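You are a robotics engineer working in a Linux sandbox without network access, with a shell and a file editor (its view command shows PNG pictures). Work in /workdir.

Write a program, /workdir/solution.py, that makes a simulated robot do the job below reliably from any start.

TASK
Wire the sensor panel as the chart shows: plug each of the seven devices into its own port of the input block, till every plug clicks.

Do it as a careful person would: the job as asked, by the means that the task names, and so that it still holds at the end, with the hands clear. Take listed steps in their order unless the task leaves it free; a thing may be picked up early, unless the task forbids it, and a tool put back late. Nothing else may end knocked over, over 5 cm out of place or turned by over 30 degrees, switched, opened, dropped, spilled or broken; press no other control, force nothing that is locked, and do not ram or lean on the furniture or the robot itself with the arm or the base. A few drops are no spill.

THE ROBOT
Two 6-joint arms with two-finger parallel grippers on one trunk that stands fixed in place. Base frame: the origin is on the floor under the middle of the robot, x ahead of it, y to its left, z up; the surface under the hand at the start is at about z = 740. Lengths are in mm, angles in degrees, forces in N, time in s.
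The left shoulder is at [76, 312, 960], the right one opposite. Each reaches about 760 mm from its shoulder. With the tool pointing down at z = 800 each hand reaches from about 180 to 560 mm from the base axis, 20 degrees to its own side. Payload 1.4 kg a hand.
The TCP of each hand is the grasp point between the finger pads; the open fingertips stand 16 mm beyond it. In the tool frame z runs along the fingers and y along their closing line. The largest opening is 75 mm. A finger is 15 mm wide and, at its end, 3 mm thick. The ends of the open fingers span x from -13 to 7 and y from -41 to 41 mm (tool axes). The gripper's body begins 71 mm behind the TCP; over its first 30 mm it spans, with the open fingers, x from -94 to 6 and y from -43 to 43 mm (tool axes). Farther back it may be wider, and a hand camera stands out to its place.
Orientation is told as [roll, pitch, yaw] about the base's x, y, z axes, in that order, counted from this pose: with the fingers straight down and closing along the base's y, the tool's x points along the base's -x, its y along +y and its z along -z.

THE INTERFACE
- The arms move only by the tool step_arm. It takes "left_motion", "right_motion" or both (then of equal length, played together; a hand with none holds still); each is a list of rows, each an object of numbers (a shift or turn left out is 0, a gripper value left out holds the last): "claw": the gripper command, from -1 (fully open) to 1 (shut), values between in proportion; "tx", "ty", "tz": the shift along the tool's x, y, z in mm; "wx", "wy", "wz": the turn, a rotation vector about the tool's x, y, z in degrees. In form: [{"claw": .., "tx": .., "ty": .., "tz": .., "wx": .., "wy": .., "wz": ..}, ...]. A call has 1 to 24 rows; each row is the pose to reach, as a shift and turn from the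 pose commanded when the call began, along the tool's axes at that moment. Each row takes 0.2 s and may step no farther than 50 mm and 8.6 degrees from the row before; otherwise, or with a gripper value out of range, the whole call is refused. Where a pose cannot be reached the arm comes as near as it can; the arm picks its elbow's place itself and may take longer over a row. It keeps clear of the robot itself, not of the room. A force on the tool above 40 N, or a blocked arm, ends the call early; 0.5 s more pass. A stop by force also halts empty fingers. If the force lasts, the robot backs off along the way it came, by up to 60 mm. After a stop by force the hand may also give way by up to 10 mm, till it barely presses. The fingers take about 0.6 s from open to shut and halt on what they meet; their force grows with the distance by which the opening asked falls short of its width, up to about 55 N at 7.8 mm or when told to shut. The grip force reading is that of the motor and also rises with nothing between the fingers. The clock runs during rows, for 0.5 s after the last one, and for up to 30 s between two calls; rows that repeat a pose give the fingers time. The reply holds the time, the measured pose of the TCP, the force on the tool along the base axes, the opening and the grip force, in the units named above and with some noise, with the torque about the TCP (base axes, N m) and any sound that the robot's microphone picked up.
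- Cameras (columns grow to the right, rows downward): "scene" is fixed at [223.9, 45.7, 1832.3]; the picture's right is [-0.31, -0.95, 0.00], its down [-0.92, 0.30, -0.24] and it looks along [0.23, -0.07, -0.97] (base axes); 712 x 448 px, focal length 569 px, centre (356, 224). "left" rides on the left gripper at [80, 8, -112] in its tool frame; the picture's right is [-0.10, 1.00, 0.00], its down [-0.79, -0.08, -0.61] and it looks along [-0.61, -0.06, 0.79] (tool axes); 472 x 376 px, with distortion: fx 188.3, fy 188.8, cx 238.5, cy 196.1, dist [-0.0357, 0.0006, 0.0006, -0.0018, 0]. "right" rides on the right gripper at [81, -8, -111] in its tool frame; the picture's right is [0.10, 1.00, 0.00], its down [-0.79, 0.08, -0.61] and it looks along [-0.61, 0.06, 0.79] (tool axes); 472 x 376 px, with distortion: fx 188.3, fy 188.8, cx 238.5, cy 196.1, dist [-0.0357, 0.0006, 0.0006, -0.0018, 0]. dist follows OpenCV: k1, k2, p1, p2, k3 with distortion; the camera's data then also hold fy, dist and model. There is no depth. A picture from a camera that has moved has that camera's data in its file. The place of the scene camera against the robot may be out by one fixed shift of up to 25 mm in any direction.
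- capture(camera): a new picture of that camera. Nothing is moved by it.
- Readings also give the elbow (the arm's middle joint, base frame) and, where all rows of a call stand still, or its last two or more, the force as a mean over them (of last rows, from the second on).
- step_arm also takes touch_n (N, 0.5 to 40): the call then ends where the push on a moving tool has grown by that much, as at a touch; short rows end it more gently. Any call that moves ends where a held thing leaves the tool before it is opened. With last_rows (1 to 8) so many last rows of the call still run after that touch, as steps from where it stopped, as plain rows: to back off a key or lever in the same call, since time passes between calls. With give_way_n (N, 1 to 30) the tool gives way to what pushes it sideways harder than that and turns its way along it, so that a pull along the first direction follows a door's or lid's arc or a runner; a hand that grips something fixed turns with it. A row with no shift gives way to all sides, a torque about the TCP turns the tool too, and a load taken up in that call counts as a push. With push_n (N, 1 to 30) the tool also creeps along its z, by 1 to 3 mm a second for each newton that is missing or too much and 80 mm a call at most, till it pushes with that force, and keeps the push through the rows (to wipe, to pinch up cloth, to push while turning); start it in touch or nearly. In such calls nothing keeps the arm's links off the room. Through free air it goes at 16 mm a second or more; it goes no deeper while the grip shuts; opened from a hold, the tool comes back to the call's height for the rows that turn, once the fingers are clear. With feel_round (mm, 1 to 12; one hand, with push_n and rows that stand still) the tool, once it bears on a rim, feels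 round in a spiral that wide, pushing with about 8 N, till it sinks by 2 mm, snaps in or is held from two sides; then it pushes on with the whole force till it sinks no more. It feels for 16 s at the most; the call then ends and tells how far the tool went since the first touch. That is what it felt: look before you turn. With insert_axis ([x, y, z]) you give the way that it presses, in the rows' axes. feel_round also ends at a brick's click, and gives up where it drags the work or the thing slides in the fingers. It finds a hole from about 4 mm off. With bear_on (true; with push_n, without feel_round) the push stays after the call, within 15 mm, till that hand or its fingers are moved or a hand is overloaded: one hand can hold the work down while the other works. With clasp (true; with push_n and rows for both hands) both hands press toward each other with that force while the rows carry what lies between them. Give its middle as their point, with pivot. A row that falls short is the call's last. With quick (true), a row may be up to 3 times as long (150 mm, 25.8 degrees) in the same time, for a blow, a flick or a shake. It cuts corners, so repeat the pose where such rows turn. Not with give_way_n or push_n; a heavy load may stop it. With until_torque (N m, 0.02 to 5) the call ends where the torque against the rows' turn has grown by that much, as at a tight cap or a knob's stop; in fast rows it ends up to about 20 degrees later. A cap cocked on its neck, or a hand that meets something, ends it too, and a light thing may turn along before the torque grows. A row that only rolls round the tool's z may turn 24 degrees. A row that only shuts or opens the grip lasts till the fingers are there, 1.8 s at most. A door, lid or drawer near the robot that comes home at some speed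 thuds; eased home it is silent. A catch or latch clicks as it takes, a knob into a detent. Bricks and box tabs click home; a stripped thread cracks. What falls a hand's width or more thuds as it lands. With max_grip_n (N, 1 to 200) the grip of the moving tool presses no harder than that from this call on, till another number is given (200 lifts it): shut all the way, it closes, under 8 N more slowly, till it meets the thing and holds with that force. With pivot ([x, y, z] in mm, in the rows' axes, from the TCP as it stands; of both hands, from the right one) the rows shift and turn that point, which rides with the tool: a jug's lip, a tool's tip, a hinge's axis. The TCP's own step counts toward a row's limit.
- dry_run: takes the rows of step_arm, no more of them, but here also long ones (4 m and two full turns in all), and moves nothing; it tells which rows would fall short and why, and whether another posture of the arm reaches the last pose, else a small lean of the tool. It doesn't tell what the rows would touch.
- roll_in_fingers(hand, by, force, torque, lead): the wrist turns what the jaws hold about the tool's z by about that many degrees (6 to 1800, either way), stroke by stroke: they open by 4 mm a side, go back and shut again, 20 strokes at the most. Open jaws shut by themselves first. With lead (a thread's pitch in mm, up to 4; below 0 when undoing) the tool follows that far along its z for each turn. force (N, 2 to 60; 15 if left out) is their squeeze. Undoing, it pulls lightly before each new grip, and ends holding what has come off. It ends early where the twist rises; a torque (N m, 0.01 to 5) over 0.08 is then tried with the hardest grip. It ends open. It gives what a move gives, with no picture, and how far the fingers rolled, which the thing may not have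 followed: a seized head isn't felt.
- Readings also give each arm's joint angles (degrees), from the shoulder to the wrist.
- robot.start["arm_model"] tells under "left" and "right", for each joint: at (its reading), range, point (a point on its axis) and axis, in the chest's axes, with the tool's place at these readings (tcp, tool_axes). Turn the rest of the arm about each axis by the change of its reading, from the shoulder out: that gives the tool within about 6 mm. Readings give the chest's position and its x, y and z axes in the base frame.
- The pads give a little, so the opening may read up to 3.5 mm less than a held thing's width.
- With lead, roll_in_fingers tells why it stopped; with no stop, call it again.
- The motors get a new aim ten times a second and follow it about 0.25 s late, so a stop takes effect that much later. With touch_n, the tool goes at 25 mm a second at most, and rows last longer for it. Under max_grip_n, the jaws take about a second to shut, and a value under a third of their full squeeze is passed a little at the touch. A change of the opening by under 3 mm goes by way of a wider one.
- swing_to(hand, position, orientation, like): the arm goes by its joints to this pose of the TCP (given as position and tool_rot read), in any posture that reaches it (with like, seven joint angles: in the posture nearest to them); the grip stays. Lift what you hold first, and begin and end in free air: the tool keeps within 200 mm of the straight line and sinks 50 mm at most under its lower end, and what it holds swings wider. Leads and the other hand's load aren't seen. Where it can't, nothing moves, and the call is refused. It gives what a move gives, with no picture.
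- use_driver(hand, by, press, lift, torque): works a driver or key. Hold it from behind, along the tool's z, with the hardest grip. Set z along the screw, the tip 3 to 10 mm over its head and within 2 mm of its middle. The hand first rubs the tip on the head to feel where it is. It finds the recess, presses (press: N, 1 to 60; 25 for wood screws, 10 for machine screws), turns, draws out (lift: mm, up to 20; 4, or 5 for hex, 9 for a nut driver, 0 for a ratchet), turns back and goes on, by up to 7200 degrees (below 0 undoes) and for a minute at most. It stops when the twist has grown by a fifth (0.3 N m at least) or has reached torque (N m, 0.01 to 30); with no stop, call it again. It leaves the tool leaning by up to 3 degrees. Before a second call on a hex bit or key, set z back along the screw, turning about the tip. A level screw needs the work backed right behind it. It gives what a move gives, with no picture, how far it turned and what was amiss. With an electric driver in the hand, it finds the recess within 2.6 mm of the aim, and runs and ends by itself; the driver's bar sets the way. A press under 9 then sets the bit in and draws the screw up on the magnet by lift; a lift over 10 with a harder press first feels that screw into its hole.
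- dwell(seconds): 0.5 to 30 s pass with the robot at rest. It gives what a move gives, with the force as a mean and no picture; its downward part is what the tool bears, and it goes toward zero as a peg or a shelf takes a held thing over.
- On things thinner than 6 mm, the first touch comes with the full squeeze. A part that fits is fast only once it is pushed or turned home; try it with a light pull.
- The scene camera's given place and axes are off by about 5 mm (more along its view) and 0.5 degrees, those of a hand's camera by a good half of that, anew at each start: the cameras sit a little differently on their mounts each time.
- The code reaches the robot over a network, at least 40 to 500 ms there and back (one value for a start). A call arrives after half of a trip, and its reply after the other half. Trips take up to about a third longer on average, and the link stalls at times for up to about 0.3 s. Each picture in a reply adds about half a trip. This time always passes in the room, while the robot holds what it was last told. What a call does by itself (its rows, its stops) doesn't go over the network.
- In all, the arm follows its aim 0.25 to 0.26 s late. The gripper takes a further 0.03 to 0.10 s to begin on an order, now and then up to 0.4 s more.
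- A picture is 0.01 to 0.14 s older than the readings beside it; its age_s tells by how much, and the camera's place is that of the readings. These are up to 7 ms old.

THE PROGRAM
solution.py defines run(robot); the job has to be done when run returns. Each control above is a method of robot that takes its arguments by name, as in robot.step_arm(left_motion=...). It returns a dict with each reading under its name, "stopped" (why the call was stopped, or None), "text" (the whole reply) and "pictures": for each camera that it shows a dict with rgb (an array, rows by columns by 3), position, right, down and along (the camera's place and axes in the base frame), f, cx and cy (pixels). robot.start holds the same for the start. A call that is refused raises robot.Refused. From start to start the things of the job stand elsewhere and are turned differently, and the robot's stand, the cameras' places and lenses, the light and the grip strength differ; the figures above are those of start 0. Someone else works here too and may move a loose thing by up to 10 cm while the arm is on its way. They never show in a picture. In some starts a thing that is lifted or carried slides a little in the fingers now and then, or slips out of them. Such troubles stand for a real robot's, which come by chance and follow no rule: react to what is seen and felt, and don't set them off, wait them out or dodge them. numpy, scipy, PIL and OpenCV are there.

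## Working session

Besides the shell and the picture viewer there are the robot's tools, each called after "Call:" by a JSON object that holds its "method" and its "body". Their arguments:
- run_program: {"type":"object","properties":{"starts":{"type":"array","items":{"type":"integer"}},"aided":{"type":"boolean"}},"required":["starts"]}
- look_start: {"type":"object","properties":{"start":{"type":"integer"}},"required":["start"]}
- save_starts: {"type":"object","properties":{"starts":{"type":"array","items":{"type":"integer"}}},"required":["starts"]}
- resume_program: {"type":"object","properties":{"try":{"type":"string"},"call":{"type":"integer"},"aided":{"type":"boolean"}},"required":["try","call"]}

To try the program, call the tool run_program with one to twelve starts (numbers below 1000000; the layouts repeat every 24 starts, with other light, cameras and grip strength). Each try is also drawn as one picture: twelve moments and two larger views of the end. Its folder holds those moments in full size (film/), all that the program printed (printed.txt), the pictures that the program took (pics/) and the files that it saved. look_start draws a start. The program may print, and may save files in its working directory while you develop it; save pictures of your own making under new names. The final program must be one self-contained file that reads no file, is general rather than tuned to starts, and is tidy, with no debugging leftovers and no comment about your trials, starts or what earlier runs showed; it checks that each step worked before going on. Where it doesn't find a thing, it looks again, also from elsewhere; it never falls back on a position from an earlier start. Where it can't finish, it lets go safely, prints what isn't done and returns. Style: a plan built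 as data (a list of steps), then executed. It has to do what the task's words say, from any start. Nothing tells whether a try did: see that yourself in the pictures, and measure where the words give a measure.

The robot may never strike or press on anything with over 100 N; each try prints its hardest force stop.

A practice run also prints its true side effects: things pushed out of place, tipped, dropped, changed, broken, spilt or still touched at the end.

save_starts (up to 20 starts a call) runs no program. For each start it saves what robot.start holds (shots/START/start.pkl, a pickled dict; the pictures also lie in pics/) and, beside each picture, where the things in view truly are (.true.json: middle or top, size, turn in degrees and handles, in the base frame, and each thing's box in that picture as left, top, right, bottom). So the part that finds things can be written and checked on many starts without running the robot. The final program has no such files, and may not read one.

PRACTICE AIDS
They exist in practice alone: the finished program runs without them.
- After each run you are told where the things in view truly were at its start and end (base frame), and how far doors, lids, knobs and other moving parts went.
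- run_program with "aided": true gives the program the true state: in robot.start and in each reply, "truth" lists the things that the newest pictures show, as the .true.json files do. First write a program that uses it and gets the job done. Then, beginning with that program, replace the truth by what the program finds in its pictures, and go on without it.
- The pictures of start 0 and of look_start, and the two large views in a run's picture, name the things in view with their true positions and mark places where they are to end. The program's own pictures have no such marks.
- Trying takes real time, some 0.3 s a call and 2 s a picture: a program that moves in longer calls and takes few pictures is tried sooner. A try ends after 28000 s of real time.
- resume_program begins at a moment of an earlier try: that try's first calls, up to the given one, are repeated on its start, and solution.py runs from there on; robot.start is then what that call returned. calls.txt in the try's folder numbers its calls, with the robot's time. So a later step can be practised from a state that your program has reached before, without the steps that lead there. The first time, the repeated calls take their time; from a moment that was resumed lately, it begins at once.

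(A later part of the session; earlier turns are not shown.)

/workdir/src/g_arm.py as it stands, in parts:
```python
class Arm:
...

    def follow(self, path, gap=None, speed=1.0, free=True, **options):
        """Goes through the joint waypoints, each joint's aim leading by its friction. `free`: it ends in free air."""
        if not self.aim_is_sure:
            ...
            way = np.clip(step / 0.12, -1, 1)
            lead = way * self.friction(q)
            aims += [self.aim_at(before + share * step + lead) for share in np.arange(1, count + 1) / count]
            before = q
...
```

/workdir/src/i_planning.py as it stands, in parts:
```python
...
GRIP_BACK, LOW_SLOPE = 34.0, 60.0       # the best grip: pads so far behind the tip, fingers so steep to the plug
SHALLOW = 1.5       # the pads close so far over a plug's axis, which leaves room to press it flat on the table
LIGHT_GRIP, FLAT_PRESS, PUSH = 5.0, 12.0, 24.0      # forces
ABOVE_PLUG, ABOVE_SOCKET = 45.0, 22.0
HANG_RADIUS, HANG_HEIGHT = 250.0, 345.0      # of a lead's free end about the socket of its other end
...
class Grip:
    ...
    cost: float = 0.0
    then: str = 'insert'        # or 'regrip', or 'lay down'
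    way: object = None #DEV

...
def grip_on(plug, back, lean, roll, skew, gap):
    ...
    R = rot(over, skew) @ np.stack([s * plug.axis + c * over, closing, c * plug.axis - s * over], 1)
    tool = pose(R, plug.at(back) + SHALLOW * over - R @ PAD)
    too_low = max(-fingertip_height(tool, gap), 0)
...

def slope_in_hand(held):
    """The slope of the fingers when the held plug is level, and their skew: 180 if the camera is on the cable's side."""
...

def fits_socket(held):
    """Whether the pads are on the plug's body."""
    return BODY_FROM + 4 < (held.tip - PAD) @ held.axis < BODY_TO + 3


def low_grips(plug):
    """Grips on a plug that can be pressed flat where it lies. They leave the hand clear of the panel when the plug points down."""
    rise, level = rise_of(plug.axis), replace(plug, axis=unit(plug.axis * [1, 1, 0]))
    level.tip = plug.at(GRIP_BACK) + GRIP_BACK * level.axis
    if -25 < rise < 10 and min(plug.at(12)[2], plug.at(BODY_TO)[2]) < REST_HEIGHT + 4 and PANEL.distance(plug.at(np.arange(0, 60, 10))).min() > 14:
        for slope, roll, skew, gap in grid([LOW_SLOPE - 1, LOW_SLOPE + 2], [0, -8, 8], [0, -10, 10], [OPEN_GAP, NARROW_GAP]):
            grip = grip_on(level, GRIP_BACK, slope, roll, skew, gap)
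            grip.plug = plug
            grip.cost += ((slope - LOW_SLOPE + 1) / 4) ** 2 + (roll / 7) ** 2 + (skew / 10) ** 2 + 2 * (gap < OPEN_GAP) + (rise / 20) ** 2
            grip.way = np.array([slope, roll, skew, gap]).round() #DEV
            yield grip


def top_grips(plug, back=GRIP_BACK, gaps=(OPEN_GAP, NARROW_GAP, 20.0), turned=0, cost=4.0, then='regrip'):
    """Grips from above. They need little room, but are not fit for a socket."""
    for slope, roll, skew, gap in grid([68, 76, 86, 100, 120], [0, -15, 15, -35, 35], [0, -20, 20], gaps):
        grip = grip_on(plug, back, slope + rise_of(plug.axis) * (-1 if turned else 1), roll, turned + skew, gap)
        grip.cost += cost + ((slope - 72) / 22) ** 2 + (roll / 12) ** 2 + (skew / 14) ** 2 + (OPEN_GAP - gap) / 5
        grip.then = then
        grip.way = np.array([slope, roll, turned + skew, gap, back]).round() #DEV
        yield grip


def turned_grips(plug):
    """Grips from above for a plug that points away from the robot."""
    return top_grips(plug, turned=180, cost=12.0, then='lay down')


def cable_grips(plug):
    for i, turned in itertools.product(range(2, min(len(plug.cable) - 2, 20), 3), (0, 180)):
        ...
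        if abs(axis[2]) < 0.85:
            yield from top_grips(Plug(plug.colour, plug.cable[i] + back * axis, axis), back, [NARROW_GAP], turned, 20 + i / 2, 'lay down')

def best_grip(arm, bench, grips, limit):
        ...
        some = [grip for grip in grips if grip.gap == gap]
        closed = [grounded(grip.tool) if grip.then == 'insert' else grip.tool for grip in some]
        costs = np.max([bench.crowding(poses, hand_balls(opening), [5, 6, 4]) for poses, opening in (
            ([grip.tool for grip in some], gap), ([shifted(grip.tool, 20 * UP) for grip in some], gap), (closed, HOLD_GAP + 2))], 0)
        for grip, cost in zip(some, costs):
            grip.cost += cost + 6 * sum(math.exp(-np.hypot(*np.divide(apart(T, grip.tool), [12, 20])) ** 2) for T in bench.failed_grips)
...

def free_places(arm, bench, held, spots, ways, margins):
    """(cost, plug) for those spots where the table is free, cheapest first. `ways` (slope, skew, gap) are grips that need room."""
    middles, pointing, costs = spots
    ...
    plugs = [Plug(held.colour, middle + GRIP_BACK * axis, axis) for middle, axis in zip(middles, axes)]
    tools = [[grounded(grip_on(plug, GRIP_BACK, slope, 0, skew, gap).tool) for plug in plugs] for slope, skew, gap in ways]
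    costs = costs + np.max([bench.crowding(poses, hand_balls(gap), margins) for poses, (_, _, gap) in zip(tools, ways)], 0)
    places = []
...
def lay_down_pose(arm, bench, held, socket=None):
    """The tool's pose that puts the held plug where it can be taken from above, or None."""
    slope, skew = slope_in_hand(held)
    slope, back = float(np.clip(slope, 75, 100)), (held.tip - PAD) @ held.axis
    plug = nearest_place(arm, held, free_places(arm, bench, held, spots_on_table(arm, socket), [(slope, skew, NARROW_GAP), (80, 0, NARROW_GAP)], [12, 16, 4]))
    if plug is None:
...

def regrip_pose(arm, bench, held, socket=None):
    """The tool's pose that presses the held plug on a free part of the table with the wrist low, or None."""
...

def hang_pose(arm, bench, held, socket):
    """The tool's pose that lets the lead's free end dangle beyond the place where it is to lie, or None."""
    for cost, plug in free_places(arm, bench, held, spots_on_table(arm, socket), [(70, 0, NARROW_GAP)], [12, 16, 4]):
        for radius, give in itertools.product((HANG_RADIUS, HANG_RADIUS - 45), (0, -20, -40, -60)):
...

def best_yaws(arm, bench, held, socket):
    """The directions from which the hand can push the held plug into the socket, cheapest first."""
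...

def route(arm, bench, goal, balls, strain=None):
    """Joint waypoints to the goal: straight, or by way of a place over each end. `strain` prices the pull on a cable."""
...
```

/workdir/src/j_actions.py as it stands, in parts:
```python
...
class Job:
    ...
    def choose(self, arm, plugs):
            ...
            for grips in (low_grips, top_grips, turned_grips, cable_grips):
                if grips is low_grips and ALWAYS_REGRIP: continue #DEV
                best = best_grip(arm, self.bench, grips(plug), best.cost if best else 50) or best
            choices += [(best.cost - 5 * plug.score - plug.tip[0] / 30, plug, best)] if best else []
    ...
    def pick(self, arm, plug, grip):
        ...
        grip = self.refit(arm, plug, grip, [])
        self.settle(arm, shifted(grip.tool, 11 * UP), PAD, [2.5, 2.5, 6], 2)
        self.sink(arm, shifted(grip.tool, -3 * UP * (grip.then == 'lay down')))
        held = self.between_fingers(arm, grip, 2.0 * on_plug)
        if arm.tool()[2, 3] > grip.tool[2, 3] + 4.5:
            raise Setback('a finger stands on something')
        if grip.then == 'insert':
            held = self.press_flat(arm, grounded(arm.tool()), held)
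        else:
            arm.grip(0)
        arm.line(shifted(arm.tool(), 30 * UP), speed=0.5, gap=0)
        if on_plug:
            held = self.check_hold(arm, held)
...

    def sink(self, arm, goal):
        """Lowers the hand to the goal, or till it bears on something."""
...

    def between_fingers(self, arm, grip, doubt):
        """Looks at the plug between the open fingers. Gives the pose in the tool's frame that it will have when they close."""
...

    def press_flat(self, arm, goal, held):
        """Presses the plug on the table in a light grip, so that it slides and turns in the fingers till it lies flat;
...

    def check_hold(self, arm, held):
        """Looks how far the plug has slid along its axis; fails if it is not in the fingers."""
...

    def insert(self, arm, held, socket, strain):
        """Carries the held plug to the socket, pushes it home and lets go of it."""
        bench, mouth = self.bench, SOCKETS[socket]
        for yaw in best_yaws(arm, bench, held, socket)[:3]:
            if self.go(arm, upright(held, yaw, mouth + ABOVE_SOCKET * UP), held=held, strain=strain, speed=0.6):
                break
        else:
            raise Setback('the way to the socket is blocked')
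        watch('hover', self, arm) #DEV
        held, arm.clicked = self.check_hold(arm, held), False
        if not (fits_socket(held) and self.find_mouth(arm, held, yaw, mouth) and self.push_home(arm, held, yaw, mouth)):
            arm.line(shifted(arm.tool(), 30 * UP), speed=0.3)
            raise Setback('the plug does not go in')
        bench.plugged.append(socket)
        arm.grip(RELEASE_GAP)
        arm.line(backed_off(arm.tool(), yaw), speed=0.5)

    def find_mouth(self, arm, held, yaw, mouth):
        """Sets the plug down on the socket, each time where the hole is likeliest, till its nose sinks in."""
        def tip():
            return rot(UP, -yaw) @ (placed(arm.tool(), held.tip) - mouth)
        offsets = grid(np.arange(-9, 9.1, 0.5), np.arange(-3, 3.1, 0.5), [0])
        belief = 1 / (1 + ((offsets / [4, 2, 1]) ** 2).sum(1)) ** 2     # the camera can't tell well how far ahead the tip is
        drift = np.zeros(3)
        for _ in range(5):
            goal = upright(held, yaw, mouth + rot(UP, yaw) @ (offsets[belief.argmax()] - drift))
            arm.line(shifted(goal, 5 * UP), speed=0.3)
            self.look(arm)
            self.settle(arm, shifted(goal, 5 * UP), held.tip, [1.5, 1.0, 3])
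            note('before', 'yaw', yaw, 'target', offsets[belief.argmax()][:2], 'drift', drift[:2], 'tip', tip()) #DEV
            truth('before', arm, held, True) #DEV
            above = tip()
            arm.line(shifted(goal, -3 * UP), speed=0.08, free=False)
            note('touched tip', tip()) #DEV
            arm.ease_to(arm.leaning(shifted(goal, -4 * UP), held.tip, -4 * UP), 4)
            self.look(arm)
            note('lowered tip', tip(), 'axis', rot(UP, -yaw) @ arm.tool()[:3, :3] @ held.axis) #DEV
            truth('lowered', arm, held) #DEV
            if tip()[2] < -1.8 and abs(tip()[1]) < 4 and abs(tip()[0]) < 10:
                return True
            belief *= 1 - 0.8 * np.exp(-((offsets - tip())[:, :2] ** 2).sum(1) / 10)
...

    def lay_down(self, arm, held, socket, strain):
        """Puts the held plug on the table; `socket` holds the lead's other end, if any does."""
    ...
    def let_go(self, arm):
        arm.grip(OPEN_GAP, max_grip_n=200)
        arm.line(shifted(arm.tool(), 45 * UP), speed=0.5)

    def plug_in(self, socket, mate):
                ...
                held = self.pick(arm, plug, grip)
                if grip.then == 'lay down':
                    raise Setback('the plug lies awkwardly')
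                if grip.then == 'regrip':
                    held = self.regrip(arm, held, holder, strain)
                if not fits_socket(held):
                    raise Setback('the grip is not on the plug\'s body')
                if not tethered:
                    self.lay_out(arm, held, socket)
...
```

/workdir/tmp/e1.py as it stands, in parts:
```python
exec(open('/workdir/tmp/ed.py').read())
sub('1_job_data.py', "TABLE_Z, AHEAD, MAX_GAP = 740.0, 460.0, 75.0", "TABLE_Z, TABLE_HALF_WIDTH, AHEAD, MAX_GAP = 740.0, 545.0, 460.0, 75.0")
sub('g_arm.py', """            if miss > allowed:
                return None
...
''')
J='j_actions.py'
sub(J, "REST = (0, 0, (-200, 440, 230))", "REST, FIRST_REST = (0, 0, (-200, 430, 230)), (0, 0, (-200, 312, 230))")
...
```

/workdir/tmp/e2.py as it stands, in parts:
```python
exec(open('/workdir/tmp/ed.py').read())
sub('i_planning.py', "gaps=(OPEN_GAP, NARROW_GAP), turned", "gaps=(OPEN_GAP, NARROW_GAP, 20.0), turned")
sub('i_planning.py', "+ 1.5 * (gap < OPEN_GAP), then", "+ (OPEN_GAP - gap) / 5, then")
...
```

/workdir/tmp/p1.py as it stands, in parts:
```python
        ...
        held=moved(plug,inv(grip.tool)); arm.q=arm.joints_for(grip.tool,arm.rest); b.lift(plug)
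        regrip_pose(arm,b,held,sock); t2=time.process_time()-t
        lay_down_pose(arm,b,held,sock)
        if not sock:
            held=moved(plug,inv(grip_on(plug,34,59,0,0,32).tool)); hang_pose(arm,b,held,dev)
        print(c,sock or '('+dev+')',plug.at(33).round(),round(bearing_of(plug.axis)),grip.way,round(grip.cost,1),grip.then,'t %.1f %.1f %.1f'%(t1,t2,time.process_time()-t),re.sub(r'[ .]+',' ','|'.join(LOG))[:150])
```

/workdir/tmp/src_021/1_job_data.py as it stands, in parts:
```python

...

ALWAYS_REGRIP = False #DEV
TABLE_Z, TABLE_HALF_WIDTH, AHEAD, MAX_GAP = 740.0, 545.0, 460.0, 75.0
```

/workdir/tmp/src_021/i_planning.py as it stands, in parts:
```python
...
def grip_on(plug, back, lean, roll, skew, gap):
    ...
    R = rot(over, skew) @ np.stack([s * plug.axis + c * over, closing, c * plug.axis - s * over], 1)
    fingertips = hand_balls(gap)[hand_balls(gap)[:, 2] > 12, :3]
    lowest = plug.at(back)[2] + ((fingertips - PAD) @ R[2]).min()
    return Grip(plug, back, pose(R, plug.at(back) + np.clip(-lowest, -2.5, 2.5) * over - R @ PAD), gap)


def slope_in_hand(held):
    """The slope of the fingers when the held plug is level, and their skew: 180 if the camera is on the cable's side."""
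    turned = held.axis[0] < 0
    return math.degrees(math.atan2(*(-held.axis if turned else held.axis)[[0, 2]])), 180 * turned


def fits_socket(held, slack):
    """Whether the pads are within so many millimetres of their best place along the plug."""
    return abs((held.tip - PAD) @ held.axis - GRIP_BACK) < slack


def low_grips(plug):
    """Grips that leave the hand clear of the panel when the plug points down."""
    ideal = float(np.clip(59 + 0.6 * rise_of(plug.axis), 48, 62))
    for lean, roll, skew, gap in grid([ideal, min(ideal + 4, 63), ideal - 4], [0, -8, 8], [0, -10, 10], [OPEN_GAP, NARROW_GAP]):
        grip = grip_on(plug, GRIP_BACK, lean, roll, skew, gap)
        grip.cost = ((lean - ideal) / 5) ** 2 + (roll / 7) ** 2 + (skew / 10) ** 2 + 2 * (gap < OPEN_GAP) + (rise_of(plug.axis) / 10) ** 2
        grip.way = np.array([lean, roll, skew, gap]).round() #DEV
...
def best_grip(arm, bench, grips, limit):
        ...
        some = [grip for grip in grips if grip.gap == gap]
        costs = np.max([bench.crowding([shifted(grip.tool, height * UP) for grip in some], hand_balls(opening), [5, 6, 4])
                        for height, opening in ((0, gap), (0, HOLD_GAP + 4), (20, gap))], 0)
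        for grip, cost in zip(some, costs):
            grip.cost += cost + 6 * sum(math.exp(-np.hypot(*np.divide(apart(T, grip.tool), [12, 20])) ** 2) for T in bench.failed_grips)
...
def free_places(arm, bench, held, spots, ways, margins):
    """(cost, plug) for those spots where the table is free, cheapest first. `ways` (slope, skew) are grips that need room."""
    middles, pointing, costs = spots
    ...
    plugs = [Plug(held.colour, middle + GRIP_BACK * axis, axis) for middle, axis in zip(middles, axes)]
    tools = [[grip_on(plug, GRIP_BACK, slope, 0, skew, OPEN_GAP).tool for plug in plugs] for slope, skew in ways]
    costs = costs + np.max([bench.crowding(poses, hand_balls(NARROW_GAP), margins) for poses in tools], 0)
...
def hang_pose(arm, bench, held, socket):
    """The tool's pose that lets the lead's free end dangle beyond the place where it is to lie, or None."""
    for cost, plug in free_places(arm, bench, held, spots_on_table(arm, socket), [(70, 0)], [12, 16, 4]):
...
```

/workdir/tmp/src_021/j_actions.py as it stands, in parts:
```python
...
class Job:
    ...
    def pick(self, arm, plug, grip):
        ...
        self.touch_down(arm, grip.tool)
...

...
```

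```bash
cd /workdir && cat > tmp/e.py <<'E'
exec(open('/workdir/tmp/ed.py').read())
# ---- arm: a move may keep up a press
sub('g_arm.py',"""    def follow(self, path, gap=None, speed=1.0, free=True, **options):
        \"\"\"Goes through the joint waypoints, each joint's aim leading by its friction. `free`: it ends in free air.\"\"\"""",
"""    def follow(self, path, gap=None, speed=1.0, free=True, pressing=None, **options):
        \"\"\"Goes through the joint waypoints, each joint's aim leading by its friction.

        `free`: it ends in free air. `pressing`: a point of the tool and the force that it is to keep up.
        \"\"\"""")
sub('g_arm.py',"""            lead = way * self.friction(q)
""","""            lead = way * self.friction(q) + (0 if pressing is None else self.bend(q, *pressing))
""")
# ---- grips
sub('i_planning.py',"""SHALLOW = 1.5       # the pads close so far over a plug's axis, which leaves room to press it flat on the table
LIGHT_GRIP, FLAT_PRESS, PUSH = 5.0, 12.0, 24.0      # forces
""","""PUSH_LEAN = 57.0        # a plug that leans more in the fingers is turned to this, lest the camera meet the panel
LIGHT_GRIP, TOUCH, PUSH = 1.0, 4.0, 24.0        # forces
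""")
cut('i_planning.py',"    tool = pose(R, plug.at(back) + SHALLOW","def slope_in_hand",'''    fingertips = hand_balls(gap)[hand_balls(gap)[:, 2] > 12, :3]
    lowest = plug.at(back)[2] + ((fingertips - PAD) @ R[2]).min()
    return Grip(plug, back, pose(R, plug.at(back) - min(lowest, 2.5) * over - R @ PAD), gap, (min(lowest, 0) / 1.5) ** 2)


def lean_of(held):
    """The angle between the fingers and the held plug; below zero if the camera is on the cable's side."""
    return math.degrees(math.atan2(held.axis[0], held.axis[2]))


def back_of(held):
    """How far behind the held plug's tip the pads are."""
    return (held.tip - PAD) @ held.axis


def swivelled(held, lean):
    """The held plug, turned between the pads."""
    axis = rot([0, 1, 0], lean) @ UP
    return Plug(held.colour, held.at(back_of(held)) + back_of(held) * axis, axis)


''')
cut('i_planning.py',"def slope_in_hand","def cable_grips",'''def fits_socket(held):
    """Whether the pads are on the plug's body, and the fingers at an angle that leaves them room at a socket."""
    return BODY_FROM + 4 < back_of(held) < BODY_TO + 3 and 35 < lean_of(held) < 82


def low_grips(plug):
    """Grips that leave the hand clear of the panel when the plug points down."""
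    for slope, roll, skew, gap in grid(SLOPES, [0, -8, 8], [0, -10, 10], [OPEN_GAP, NARROW_GAP]):
        lean = slope + rise_of(plug.axis)
        if 45 < lean < 80:
            grip = grip_on(plug, GRIP_BACK, lean, roll, skew, gap)
            grip.cost += (max(lean - PUSH_LEAN, 0) / 7) ** 2 + (roll / 7) ** 2 + (skew / 7) ** 2 + 2 * (gap < OPEN_GAP) + (rise_of(plug.axis) / 20) ** 2
            grip.way = np.array([lean, roll, skew, gap]).round() #DEV
            yield grip


def top_grips(plug, back=GRIP_BACK, gaps=(OPEN_GAP, NARROW_GAP, 20.0), turned=0, cost=12.0):
    """Grips from above. They need little room, but serve only to lay the plug elsewhere."""
    for slope, roll, skew, gap in grid([70, 85, 100, 120], [0, -15, 15, -35, 35], [0, -20, 20], gaps):
        grip = grip_on(plug, back, slope + rise_of(plug.axis) * (-1 if turned else 1), roll, turned + skew, gap)
        grip.cost += cost + ((slope - 80) / 22) ** 2 + (roll / 12) ** 2 + (skew / 14) ** 2 + (OPEN_GAP - gap) / 5
        grip.way = np.array([slope, roll, turned + skew, gap, back]).round() #DEV
        yield grip


def turned_grips(plug):
    """Grips from above for a plug that points away from the robot."""
    return top_grips(plug, turned=180, cost=15.0)


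''')
sub('i_planning.py',"turned, 20 + i / 2, 'lay down')","turned, 24 + i / 2)")
sub('i_planning.py',"""    then: str = 'insert'        # or 'regrip', or 'lay down'
""","")
sub('1_job_data.py',"ALWAYS_REGRIP = False #DEV","SLOPES = [59, 63, 67, 72, 77, 83] #DEV")
sub('i_planning.py',"""        closed = [grounded(grip.tool) if grip.then == 'insert' else grip.tool for grip in some]
        costs = np.max([bench.crowding(poses, hand_balls(opening), [5, 6, 4]) for poses, opening in (
            ([grip.tool for grip in some], gap), ([shifted(grip.tool, 20 * UP) for grip in some], gap), (closed, HOLD_GAP + 2))], 0)
""","""        costs = np.max([bench.crowding([shifted(grip.tool, height * UP) for grip in some], hand_balls(opening), [5, 6, 4])
                        for height, opening in ((0, gap), (0, HOLD_GAP + 4), (20, gap))], 0)
""")
sub('i_planning.py',"[[grounded(grip_on(plug, GRIP_BACK, slope, 0, skew, gap).tool) for plug in plugs] for slope, skew, gap in ways]","[[grip_on(plug, GRIP_BACK, slope, 0, skew, OPEN_GAP).tool for plug in plugs] for slope, skew in ways]")
sub('i_planning.py',"bench.crowding(poses, hand_balls(gap), margins) for poses, (_, _, gap) in zip(tools, ways)]","bench.crowding(poses, hand_balls(NARROW_GAP), [12, 16, 4]) for poses in tools]")
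sub('i_planning.py',"`ways` (slope, skew, gap) are","`ways` (slope, skew) are")
sub('i_planning.py',"spots, ways, margins):","spots, ways):")
sub('i_planning.py',"[(slope, skew, NARROW_GAP), (80, 0, NARROW_GAP)], [12, 16, 4]","[(slope, skew), (70, 0)]")
sub('i_planning.py',"[(70, 0, NARROW_GAP)], [12, 16, 4]","[(70, 0)]")
sub('i_planning.py',"""    slope, skew = slope_in_hand(held)
    slope, back = float(np.clip(slope, 75, 100)), (held.tip - PAD) @ held.axis
""","""    lean, back = lean_of(held), back_of(held)
    slope, skew = float(np.clip(lean % 180, 75, 100)), 180 * (lean < 0)
""")
cut('i_planning.py',"def regrip_pose(","def hang_pose","")
cut('i_planning.py',"def best_yaws(","def route(",'''def approaches(arm, bench, held, socket):
    """The ways (yaw, give) in which the hand can set the held plug into the socket and push it home, cheapest first."""
    mouth, seat, choices = SOCKETS[socket], standing(socket).tip, []
    turned = held if lean_of(held) < PUSH_LEAN + 5 else swivelled(held, PUSH_LEAN)
    gives = np.array([0.0] if turned is held else [0.0, -3, -6, -9, -12])
    for yaw in np.arange(-110, 111, 5.0):
        costs = bench.crowding([upright(held, yaw, mouth - 5 * UP, give) for give in gives], hand_balls(HOLD_GAP), [11, 9, 14]) + (gives / 5) ** 2
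        give = gives[costs.argmin()]
        hover, pushed = upright(held, yaw, mouth + ABOVE_SOCKET * UP, give), upright(turned, yaw, seat, give=3)
        q = arm.joints_for(pushed, arm.rest, margin=5.0)
        if q is not None and all(arm.joints_for(T, q) is not None for T in (hover, shifted(hover, -28 * UP))):
            leaving = [upright(turned, yaw, seat), backed_off(upright(turned, yaw, seat), yaw)]
            cost = costs.min() + bench.crowding([hover, pushed], hand_balls(HOLD_GAP), [9, 9, 14]).sum()
            cost += bench.crowding(leaving, hand_balls(RELEASE_GAP), [6, 6, 8]).max()
            cost += (max(18 - arm.room(q + arm.bend(q, turned.tip, -PUSH * UP)), 0) / 5) ** 2
            choices.append((cost + ((yaw + 20 * arm.sign) / 60) ** 2, yaw, give))
    note('yaws', [(int(y), int(g), round(c, 1)) for c, y, g in sorted(choices)[:6]]) #DEV
    return [choice[1:] for choice in sorted(choices)]


''')
# ---- handling
sub('j_actions.py',"""                if grips is low_grips and ALWAYS_REGRIP: continue #DEV
""","")
sub('j_actions.py',"""        self.settle(arm, shifted(grip.tool, 11 * UP), PAD, [2.5, 2.5, 6], 2)
        self.sink(arm, shifted(grip.tool, -3 * UP * (grip.then == 'lay down')))
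""","""        self.settle(arm, shifted(grip.tool, 12 * UP), PAD, [2.5, 2.5, 6], 2)
        self.touch_down(arm, grip.tool)
""")
sub('j_actions.py',"""+ 4.5:
            raise Setback('a finger stands on something')
        if grip.then == 'insert':
            held = self.press_flat(arm, grounded(arm.tool()), held)
        else:
            arm.grip(0)
""","""+ 6.5:
            raise Setback('a finger stands on something')
        arm.send([arm.leaning(arm.tool(), PAD, -1.5 * UP)] * 3, 0)
""")
cut('j_actions.py',"    def sink(self, arm, goal):","    def between_fingers",'''    def touch_down(self, arm, goal):
        """Lowers the hand to the goal, or till it bears on something."""
        height = math.inf
        for deeper in (2, 6, 11):
            arm.line(shifted(goal, -deeper * UP), speed=0.2, free=False)
            before, height = height, arm.tool()[2, 3]
            if height < goal[2, 3] + 1.5 or height > before - 0.5:
                break

''')
cut('j_actions.py',"    def press_flat(","    def check_hold","")
cut('j_actions.py',"    def insert(self, arm, held, socket, strain):","    def lay_down(self",'''    def insert(self, arm, held, socket, strain):
        """Carries the held plug to the socket, pushes it home and lets go of it."""
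        bench, mouth = self.bench, SOCKETS[socket]
        for yaw, give in approaches(arm, bench, held, socket)[:3]:
            if self.go(arm, upright(held, yaw, mouth + ABOVE_SOCKET * UP, give), held=held, strain=strain, speed=0.6):
                break
        else:
            raise Setback('the way to the socket is blocked')
        watch('hover', self, arm) #DEV
        held, arm.clicked = self.check_hold(arm, held), False
        if not (fits_socket(held) and self.find_mouth(arm, held, yaw, give, mouth)
                and self.push_home(arm, self.stand_up(arm, held, yaw, mouth), yaw, mouth)):
            arm.relax()
            arm.line(shifted(arm.tool(), 30 * UP), speed=0.3)
            raise Setback('the plug does not go in')
        bench.plugged.append(socket)
        arm.grip(RELEASE_GAP)
        arm.line(backed_off(arm.tool(), yaw), speed=0.5)

    def find_mouth(self, arm, held, yaw, give, mouth):
        """Sets the plug down on the socket, each time where the hole is likeliest, till its nose sinks in."""
        def tip():
            return rot(UP, -yaw) @ (placed(arm.tool(), held.tip) - mouth)
        offsets = grid(np.arange(-9, 9.1, 0.5), np.arange(-3, 3.1, 0.5), [0])
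        belief = 1 / (1 + ((offsets / [4, 2, 1]) ** 2).sum(1)) ** 2     # the camera can't tell well how far ahead the tip is
        drift = np.zeros(3)
        for _ in range(5):
            goal = upright(held, yaw, mouth + rot(UP, yaw) @ (offsets[belief.argmax()] - drift), give)
            arm.line(shifted(goal, 6 * UP), speed=0.3)
            self.look(arm)
            self.settle(arm, shifted(goal, 6 * UP), held.tip, [1.5, 1.0, 2.5])
            note('before', 'yaw', yaw, 'give', give, 'target', offsets[belief.argmax()][:2], 'drift', drift[:2], 'tip', tip()) #DEV
            truth('before', arm, held, True) #DEV
            above = tip()
            arm.line(shifted(goal, -3 * UP), speed=0.08, free=False)
            note('touched tip', tip()) #DEV
            arm.line(shifted(goal, -5 * UP), speed=0.03, free=False, pressing=(held.tip, -TOUCH * UP))
            self.look(arm)
            note('lowered tip', tip(), 'axis', rot(UP, -yaw) @ arm.tool()[:3, :3] @ held.axis) #DEV
            truth('lowered', arm, held) #DEV
            if tip()[2] < -1.5 and abs(tip()[1]) < 4 and abs(tip()[0]) < 10:
                return True
            belief *= 1 - 0.8 * np.exp(-((offsets - tip())[:, :2] ** 2).sum(1) / 10)
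            drift = 0.3 * drift + 0.7 * np.clip((tip() - above) * [1, 1, 0], -5, 5)
            arm.relax()
            arm.line(shifted(arm.tool(), (10 - tip()[2]) * UP), speed=0.3, free=False)
        return False

    def stand_up(self, arm, held, yaw, mouth):
        """The socket holds the plug's nose, and so tells how the plug leans in the fingers. If it leans too much,
        the wrist is raised while the plug turns in a light grip. Gives the plug's pose in the tool's frame."""
        def told_lean():
            pads = placed(arm.tool(), held.at(back_of(held)))
            run = mouth[:2] - pads[:2]
            x, _, z = [*run, -math.sqrt(max(back_of(held) ** 2 - run @ run, 1))] @ arm.tool()[:3, :3]
            return math.degrees(math.atan2(x, z))
        surprise = told_lean() - lean_of(held)
        held = swivelled(held, lean_of(held) + surprise * np.interp(abs(surprise), [3, 8], [0.3, 0.7]))
        note('lean', round(lean_of(held)), 'surprise', round(surprise)) #DEV
        if lean_of(held) > PUSH_LEAN + 6:
            arm.grip(0, max_grip_n=LIGHT_GRIP)
            tip, behind = np.array([*mouth[:2], placed(arm.tool(), held.tip)[2] - 2]), 0.0
            for _ in range(3):
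                goal = upright(swivelled(held, PUSH_LEAN), yaw, tip - behind * heading(yaw))
                arm.line(goal, speed=0.2, free=False, pressing=(swivelled(held, PUSH_LEAN).tip, -TOUCH * UP))
                self.look(arm)
                held = swivelled(held, told_lean())
                note('stood up, lean', round(lean_of(held)), 'tip', rot(UP, -yaw) @ (placed(arm.tool(), held.tip) - mouth), 'gap', arm.gap) #DEV
                truth('stood', arm, held) #DEV
                if lean_of(held) < PUSH_LEAN + 4:
                    break
                behind += 0.6 * (lean_of(held) - PUSH_LEAN)
            arm.grip(0, max_grip_n=200)
        return held

    def push_home(self, arm, held, yaw, mouth):
        """Pushes, rocking the plug a little, till it clicks. Tells whether it then stands a light pull."""
        tip = np.array([*mouth[:2], placed(arm.tool(), held.tip)[2]])
        held = replace(held, tip=placed(inv(arm.tool()), tip))
        for force, give in ((0.75 * PUSH, 0), (PUSH, 0), (PUSH, 5), (PUSH, -5)):
            reply = arm.ease_to(arm.leaning(upright(held, yaw, tip - 5 * UP, give), held.tip, -force * UP), 8)
            note('pressed', force, round(give), 'F', reply[arm.side + '_ft_force'], 'tip', placed(arm.tool(), held.tip) - tip, arm.clicked) #DEV
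            truth('pressed', arm, held, True) #DEV
            if arm.clicked or reply['cut']:
                break
        if not arm.clicked:
            return False
        arm.relax()
        pushed = arm.tool()
        arm.ease_to(arm.leaning(pushed, held.tip, 7 * UP), 4)
        rise = arm.tool()[2, 3] - pushed[2, 3]
        note('pulled, rise', round(rise, 1)) #DEV
        arm.relax()
        return rise < 8

''')
sub('j_actions.py',"""                if grip.then == 'lay down':
                    raise Setback('the plug lies awkwardly')
                if grip.then == 'regrip':
                    held = self.regrip(arm, held, holder, strain)
                if not fits_socket(held):
                    raise Setback('the grip is not on the plug\\'s body')
""","""                if not fits_socket(held):
                    raise Setback('the grip is not fit for a socket')
""")
sub('j_actions.py',"""        arm.grip(OPEN_GAP, max_grip_n=200)
""","""        arm.grip(OPEN_GAP)
""")
E
python3 tmp/e.py && sed -i 's/regrip_pose(arm,b,held,sock); //; s/,grip.then,/,/' tmp/p1.py && sed -i "s/^        if not sock:/        if fits_socket(held): approaches(arm,b,held,dict(WIRING)[sock] if sock else dev)\n        if not sock:/; s/\[:150\]/[:190]/" tmp/p1.py && python3 tmp/p1.py 021_start4 021_start7 021_start1 | grep -v stations | cut -c1-220
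```

```text
== 021_start4
30 (NETWORK) [146. 263.   8.] -69 [ 59.   0. -10.  32.] 2.1 t 1.3 1.3 3.4 place [114 295 8 ] -75 4 1|yaws [(-35, 0, 0 1), (-30, 0, 0 1), (-40, 0, 0 1), (-45, 0, 0 2), (-50, 0, 0 2), (-55, 0, 0 3)]|hang for [-30 277 8 ] 1
72 NETWORK [ 10. 286.  14.] 137 [61.  0.  0. 32.] 1.0 t 0.7 0.7 3.1 place [-30 277 8 ] 153 7 3|yaws [(-25, 0, 0 5), (-105, 0, 4 9), (-20, 0, 7 8), (-30, 0, 36 9), (-35, 0, 58 9), (-100, 0, 64 8)]
120 (SUPPLY) [  90. -239.    8.] 120 [ 67.  -8. -10.  32.] 5.9 t 4.3 4.3 7.4 place [ 82 -295 8 ] 75 4 1|yaws [(20, 0, 0 0), (15, 0, 0 0), (25, 0, 0 0), (10, 0, 0 0), (30, 0, 0 0), (5, 0, 0 1)]|hang for [ 77 -309 8 ] 6 0 
919 SUPPLY [  40. -249.   12.] -113 [66.  0.  0. 32.] 2.8 t 0.5 0.5 2.6 place [ 77 -309 8 ] -117 4 5|yaws [(25, 0, 0 0), (30, -3, 0 4), (20, -6, 1 4), (35, -6, 2 2), (105, -3, 2 6), (15, -6, 7 9)]
1025 (BIN B) [ 48. 218.   8.] -102 [59.  0.  0. 32.] 0.1 t 4.2 4.2 7.9 place [ 50 295 8 ] -105 4 1|yaws [(-25, 0, 0 0), (-30, 0, 0 0), (-35, 0, 0 1), (-40, 0, 0 1), (-45, 0, 0 2), (-50, 0, 0 2)]|hang for [ 19 304 8 ] 4 8
1070 BIN B [ 50. 302.   8.] 91 [63.  0.  0. 32.] 0.8 t 0.9 0.9 3.0 place [ 19 304 8 ] 105 4 8|yaws [(-20, 0, 0 0), (-25, 0, 0 0), (-15, 0, 0 0), (-30, 0, 0 0), (-10, 0, 0 0), (-5, 0, 0 1)]
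1194 (VACUUM) [ -58. -205.    8.] 148 [59.  0.  0. 32.] 0.1 t 2.1 2.1 4.1 place [ -78 -295 8 ] 75 4 1|yaws [(25, 0, 0 0), (30, 0, 0 0), (35, 0, 0 1), (40, 0, 0 1), (20, 0, 0 2), (45, 0, 0 2)]|hang for [ -56 -306 8 ] 4 3 
1240 VACUUM [ -23. -299.    8.] -116 [ 63.  -8. -10.  32.] 6.3 t 0.4 0.4 2.2 place [ 19 -304 8 ] -105 4 8|yaws [(20, 0, 0 0), (15, 0, 0 0), (25, 0, 0 0), (10, 0, 0 0), (30, 0, 0 0), (5, 0, 0 1)]
1280 (BIN A) [-45. 228.   8.] -91 [59.  0.  0. 32.] 0.1 t 2.7 2.7 6.5 place [-46 295 8 ] -75 4 1|yaws [(-75, 0, 0 9), (-80, 0, 1 0), (-70, 0, 1 1), (-85, 0, 1 2), (-90, 0, 1 4), (-65, 0, 1 4)]|hang for [-27 302 8 ] 4 3 r
1352 BIN A [ -1. 281.   8.] 133 [72.  0.  0. 32.] 4.8 t 0.9 0.9 3.7 place [ -8 306 8 ] 129 4 3|yaws [(-30, -3, 0 4), (-35, -3, 0 4), (-40, -3, 0 5), (-45, -3, 0 5), (-25, -3, 0 5), (20, -3, 0 8)]
1488 (BIN C) [-154.  249.    8.] -92 [59.  0.  0. 32.] 0.1 t 1.3 1.3 4.6 place [-110 295 8 ] -105 4 1|yaws [(-45, 0, 0 2), (-50, 0, 0 2), (-55, 0, 0 3), (-60, 0, 0 4), (-65, 0, 0 6), (-70, 0, 0 7)]|hang for [-104 306 8 ]
1648 (NEST) [-157. -112.    8.] 109 [59.  0.  0. 32.] 0.1 t 1.6 1.7 5.6 place [-110 -295 8 ] 105 4 1|yaws [(75, 0, 0 9), (80, 0, 1 0), (70, 0, 1 1), (85, 0, 1 2), (65, 0, 1 4), (60, 0, 1 7)]|hang for [ -8 -306 8 ] 4 3 ra
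1760 NEST [  -4. -286.    8.] -115 [72.  0.  0. 32.] 4.6 t 0.8 0.8 3.8 place [ -8 -306 8 ] -129 4 3|yaws [(55, -3, 0 7), (60, -3, 0 8), (65, -3, 0 9), (70, -3, 1 2), (-40, -3, 1 4), (-35, -3, 1 7)]
== 021_start7
33 (NETWORK) [150. 277.   8.] -74 [59.  8.  0. 32.] 1.6 t 1.5 1.5 5.2 place [114 295 8 ] -75 5 2|yaws [(-30, 0, 0 0), (-35, 0, 0 1), (-40, 0, 0 1), (-45, 0, 0 2), (-50, 0, 0 2), (-55, 0, 0 3)]|hang for [ 21 302 8 ] 12 4 
77 NETWORK [ 58. 288.  11.] 120 [63. -8.  0. 32.] 3.1 t 1.1 1.1 3.8 place [ 21 302 8 ] 135 10 1|yaws [(-25, 0, 0 0), (-20, -3, 0 4), (40, 0, 1 0), (45, 0, 1 2), (-105, -3, 2 4), (35, -3, 2 5)]
123 (SUPPLY) [ 113. -203.    8.] 57 [70.  0. 20. 32. 34.] 14.4 t 5.2 5.2 7.4 place [ 82 -295 8 ] 75 4 1|yaws [(30, 0, 0 0), (35, 0, 0 1), (40, 0, 0 1), (45, 0, 0 2), (20, -3, 0 4), (15, -3, 0 4)]|hang for [ -45 -266 8 ] 
208 SUPPLY [  -0. -157.   26.] -95 [85.  0.  0. 20. 34.] 22.5 t 1.0 1.0 1.5 place [ -71 -239 8 ] -171 32 9
244 (BIN B) [ 63. 218.   8.] -87 [59.  0.  0. 32.] 0.1 t 3.2 3.2 5.6 place [ 50 295 8 ] -75 4 1|yaws [(-20, 0, 0 0), (-25, 0, 0 0), (-15, 0, 0 0), (-30, 0, 0 0), (-10, 0, 0 0), (-35, 0, 0 1)]|hang for [ 19 304 8 ] 4 8 ra
290 BIN B [  4. 290.   8.] 108 [72.  0.  0. 32.] 4.6 t 0.5 0.5 2.6 place [ 19 304 8 ] 105 4 8|yaws [(-10, -3, 0 4), (-15, -3, 0 4), (-5, -3, 0 4), (0, -3, 0 5), (5, -3, 0 5), (10, -3, 0 6)]
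334 (VACUUM) [  38. -218.    8.] 91 [59.  0.  0. 32.] 0.1 t 2.7 2.7 6.2 place [ 18 -295 8 ] 75 4 1|yaws [(20, 0, 0 0), (15, 0, 0 0), (25, 0, 0 0), (10, 0, 0 0), (30, 0, 0 0), (5, 0, 0 1)]|hang for [ -56 -306 8 ] 4 3 radi
378 VACUUM [ -61. -300.    8.] -130 [63.  0.  0. 32.] 0.7 t 0.8 0.8 3.5 place [ -56 -306 8 ] -129 4 3|yaws [(20, 0, 0 0), (15, 0, 0 0), (25, 0, 0 0), (10, 0, 0 0), (30, 0, 0 0), (5, 0, 0 1)]
415 (BIN A) [-42. 283.   8.] -93 [59.  0.  0. 32.] 0.1 t 2.0 2.0 4.9 place [-46 295 8 ] -75 4 1|yaws [(-75, 0, 0 9), (-80, 0, 1 0), (-70, 0, 1 1), (-85, 0, 1 2), (-90, 0, 1 4), (-65, 0, 1 4)]|hang for [ -8 306 8 ] 4 3 ra
457 BIN A [  9. 280.   8.] 100 [72.  0.  0. 32.] 4.6 t 0.5 0.5 3.1 place [ 11 308 8 ] 123 4 3|yaws [(-20, -3, 0 4), (-25, -3, 0 4), (-15, -3, 0 4), (-30, -3, 0 4), (-10, -3, 0 4), (-35, -3, 0 4)]
502 (BIN C) [-154.  201.    8.] -86 [59.  0.  0. 32.] 0.1 t 4.7 4.7 7.9 place [-110 295 8 ] -105 4 1|yaws [(-20, 0, 0 0), (-25, 0, 0 0), (-15, 0, 0 0), (-30, 0, 0 0), (-10, 0, 0 0), (-35, 0, 0 1)]|hang for [-104 306 8 ] 
546 BIN C [-98. 288.   8.] 132 [63.  8.  0. 32.] 2.1 t 0.8 0.8 3.7 place [-104 306 8 ] 129 4 3|yaws [(-20, 0, 0 0), (-25, 0, 0 0), (-15, 0, 0 0), (-30, 0, 0 0), (-10, 0, 0 0), (-35, 0, 0 1)]
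586 (NEST) [-110. -258.    8.] 73 [59.  0.  0. 32.] 0.1 t 1.6 1.6 5.9 place [-110 -295 8 ] 75 4 1|yaws [(75, 0, 0 9), (80, 0, 1 0), (70, 0, 1 1), (85, 0, 1 2), (90, 0, 1 4), (65, 0, 1 4)]|hang for [ -45 -295 8 ] 4 4 radi
655 NEST [ -39. -272.   12.] -129 [62.  0.  0. 32.] 0.8 t 0.6 0.6 3.2 place [ -27 -302 8 ] -135 4 3|yaws [(20, 0, 0 0), (25, 0, 0 0), (30, 0, 0 0), (35, 0, 0 1), (40, 0, 0 1), (45, 0, 0 2)]
== 021_start1
33 (NETWORK) [132. 307.   8.] -114 [100.  15.   0.  20.  34.] 18.1 t 3.7 3.7 5.0 place [ 82 295 8 ] -75 4 2|hang for [-45 266 8 ] 15 9 radius 250 0 give 0 [ -9 -35 125 31 73 -11 ]
200 NETWORK [-103.  231.   24.] 143 [55.  0.  0. 32.] 0.2 t 0.8 0.8 3.1 place [-45 266 8 ] 159 7 9|yaws [(-20, 0, 0 0), (-25, 0, 0 0), (-15, 0, 0 0), (-30, 0, 0 0), (-35, 0, 0 1), (-10, 0, 0 1)]
236 (SUPPLY) [  91. -301.    8.] 93 [59. -8.  0. 32.] 2.3 t 3.2 3.2 6.0 place [ 82 -295 8 ] 75 4 1|yaws [(20, 0, 0 0), (15, 0, 0 0), (25, 0, 0 0), (10, 0, 0 0), (30, 0, 0 0), (5, 0, 0 1)]|hang for [ -45 -266 8 ] 10 3 rad
278 SUPPLY [ -46. -257.    9.] -138 [69.  0.  0. 32.] 3.2 t 0.8 0.8 3.2 place [ -45 -266 8 ] -159 8 5|yaws [(25, -3, 0 4), (30, -6, 1 8), (20, -9, 3 2), (35, -9, 4 9), (15, -9, 11 6), (100, -9, 11 6)]
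431 (BIN B) [ 31. 218.   8.] -98 [59.  0.  0. 32.] 0.1 t 3.9 3.9 7.1 place [ 18 295 8 ] -75 4 1|yaws [(-20, 0, 0 0), (-25, 0, 0 0), (-15, 0, 0 0), (-10, 0, 0 0), (-5, 0, 0 1), (0, 0, 0 1)]|hang for [-19 309 8 ] 4 4 radiu
477 BIN B [ 10. 281.   8.] 112 [72.  0.  0. 32.] 4.6 t 0.5 0.5 3.3 place [-19 309 8 ] 117 4 4|yaws [(-10, -3, 0 4), (-15, -3, 0 4), (-5, -3, 0 4), (0, -3, 0 5), (5, -3, 0 5), (10, -3, 0 6)]
534 (VACUUM) [  39. -219.    8.] 86 [59.  0.  0. 32.] 0.1 t 3.2 3.2 7.0 place [ 18 -295 8 ] 75 4 1|yaws [(20, 0, 0 0), (15, 0, 0 0), (25, 0, 0 0), (10, 0, 0 0), (30, 0, 0 0), (5, 0, 0 1)]|hang for [ -56 -306 8 ] 4 3 radi
578 VACUUM [ -50. -294.    8.] -129 [ 63.   0. -10.  32.] 2.8 t 0.6 0.6 3.2 place [ -19 -309 8 ] -117 4 4|yaws [(20, 0, 0 0), (15, 0, 0 0), (25, 0, 0 0), (10, 0, 0 0), (30, 0, 0 0), (5, 0, 0 1)]
748 (BIN A) [-106.  246.    8.] -95 [59.  0.  0. 32.] 0.1 t 3.3 3.3 5.9 place [-110 295 8 ] -75 4 1|yaws [(-75, 0, 0 9), (-80, 0, 1 0), (-70, 0, 1 1), (-85, 0, 1 2), (-90, 0, 1 4), (-65, 0, 1 4)]|hang for [-27 302 8 ] 4 
945 BIN A [-39. 322.   8.] 99 [59.  0.  0. 32.] 0.1 t 0.9 0.9 3.6 place [ -8 306 8 ] 129 4 3|yaws [(-20, 0, 0 0), (-25, 0, 0 0), (-15, 0, 0 0), (-30, 0, 0 0), (-10, 0, 0 0), (-35, 0, 0 1)]
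994 (BIN C) [-134.  152.    8.] -73 [ 59.   0. -10.  32.] 5.5 t 1.3 1.3 4.5 place [-110 295 8 ] -105 4 1|yaws [(-25, 0, 0 0), (-30, 0, 0 0), (-20, 0, 0 0), (-35, 0, 0 1), (-40, 0, 0 1), (-45, 0, 0 2)]|hang for [-104 306 
1083 BIN C [-99. 212.  16.] 113 [61.  0. 10. 24.] 11.1 t 0.5 0.5 2.9 place [-104 306 8 ] 129 4 3|yaws [(-35, 0, 0 1), (-40, 0, 0 1), (-30, 0, 0 2), (-45, 0, 0 2), (-50, 0, 0 2), (-55, 0, 0 3)]
1493 (NEST) [-115. -250.    8.] 84 [59.  0.  0. 32.] 0.1 t 1.7 1.7 6.4 place [-110 -295 8 ] 105 4 1|yaws [(75, 0, 0 9), (80, 0, 1 0), (70, 0, 1 1), (85, 0, 1 2), (90, 0, 1 4), (65, 0, 1 4)]|hang for [ -8 -306 8 ] 4 3 rad
1564 NEST [  44. -255.    8.] -123 [77.  0. 10. 32.] 10.4 t 0.9 0.9 4.1 place [ 11 -308 8 ] -123 4 3|yaws [(20, -6, 1 8), (15, -6, 1 8), (25, -6, 1 8), (30, -6, 1 8), (10, -6, 1 9), (35, -6, 1 9)]
```

```bash
cd /workdir && ls && ls src dev tmp | head -120 && wc -l src/*
```

```text
build.py
dev
pics
runs
shots
solution.py
src
start0
tmp
dev:
arm.py
base.py
cage.py
cam0.py
crop.py
data.py
devtools.py
exp1.py
exp2.py
exp3.py
exp4.py
exp5.py
exp6.py
exp7.py
exp8.py
kin.py
lay.py
lib.py
new.py
ov.py
prof.py
sheet.py
show.py
sum.py
t3.py
tr.sh
tru.py
tru2.py
vis.py
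x1.py
x2.py
x3.py
x4.py
x5.py
x6.py
xr.sh
zoom.py

src:
0_head.py
1_job_data.py
a_geometry.py
b_view.py
c_panel.py
d_hand.py
e_plugs.py
f_chain.py
g_arm.py
h_bench.py
i_planning.py
j_actions.py

tmp:
a.png
arm.py
b.png
ba.pkl
ba.py
blobs.py
c.png
ct.pkl
e.py
e1.py
e2.py
ed.py
fitm.py
fr.py
h1.py
h2.py
h3.py
held.pkl
kp.py
locks.pkl
m0.png
m1.png
m2.png
m3.png
m4.png
m5.png
meas.py
mont.py
p1.py
p2.py
p3.py
plugs.pkl
probe2.pkl
q1.py
q2.py
q3.py
q4.py
reach.py
s0.txt
s1.txt
s2.txt
s3.txt
src_019
src_021
t.py
t1.py
t10.py
t2.py
t3.py
t4.py
t5.py
t6.py
t7.py
t8.py
t9.py
tr.py
tr16.pkl
z.py
z0.png
z1.png
z2.png
   10 src/0_head.py
    6 src/1_job_data.py
   98 src/a_geometry.py
  149 src/b_view.py
   91 src/c_panel.py
   52 src/d_hand.py
  209 src/e_plugs.py
   44 src/f_chain.py
  242 src/g_arm.py
   91 src/h_bench.py
  249 src/i_planning.py
  390 src/j_actions.py
 1631 total
```

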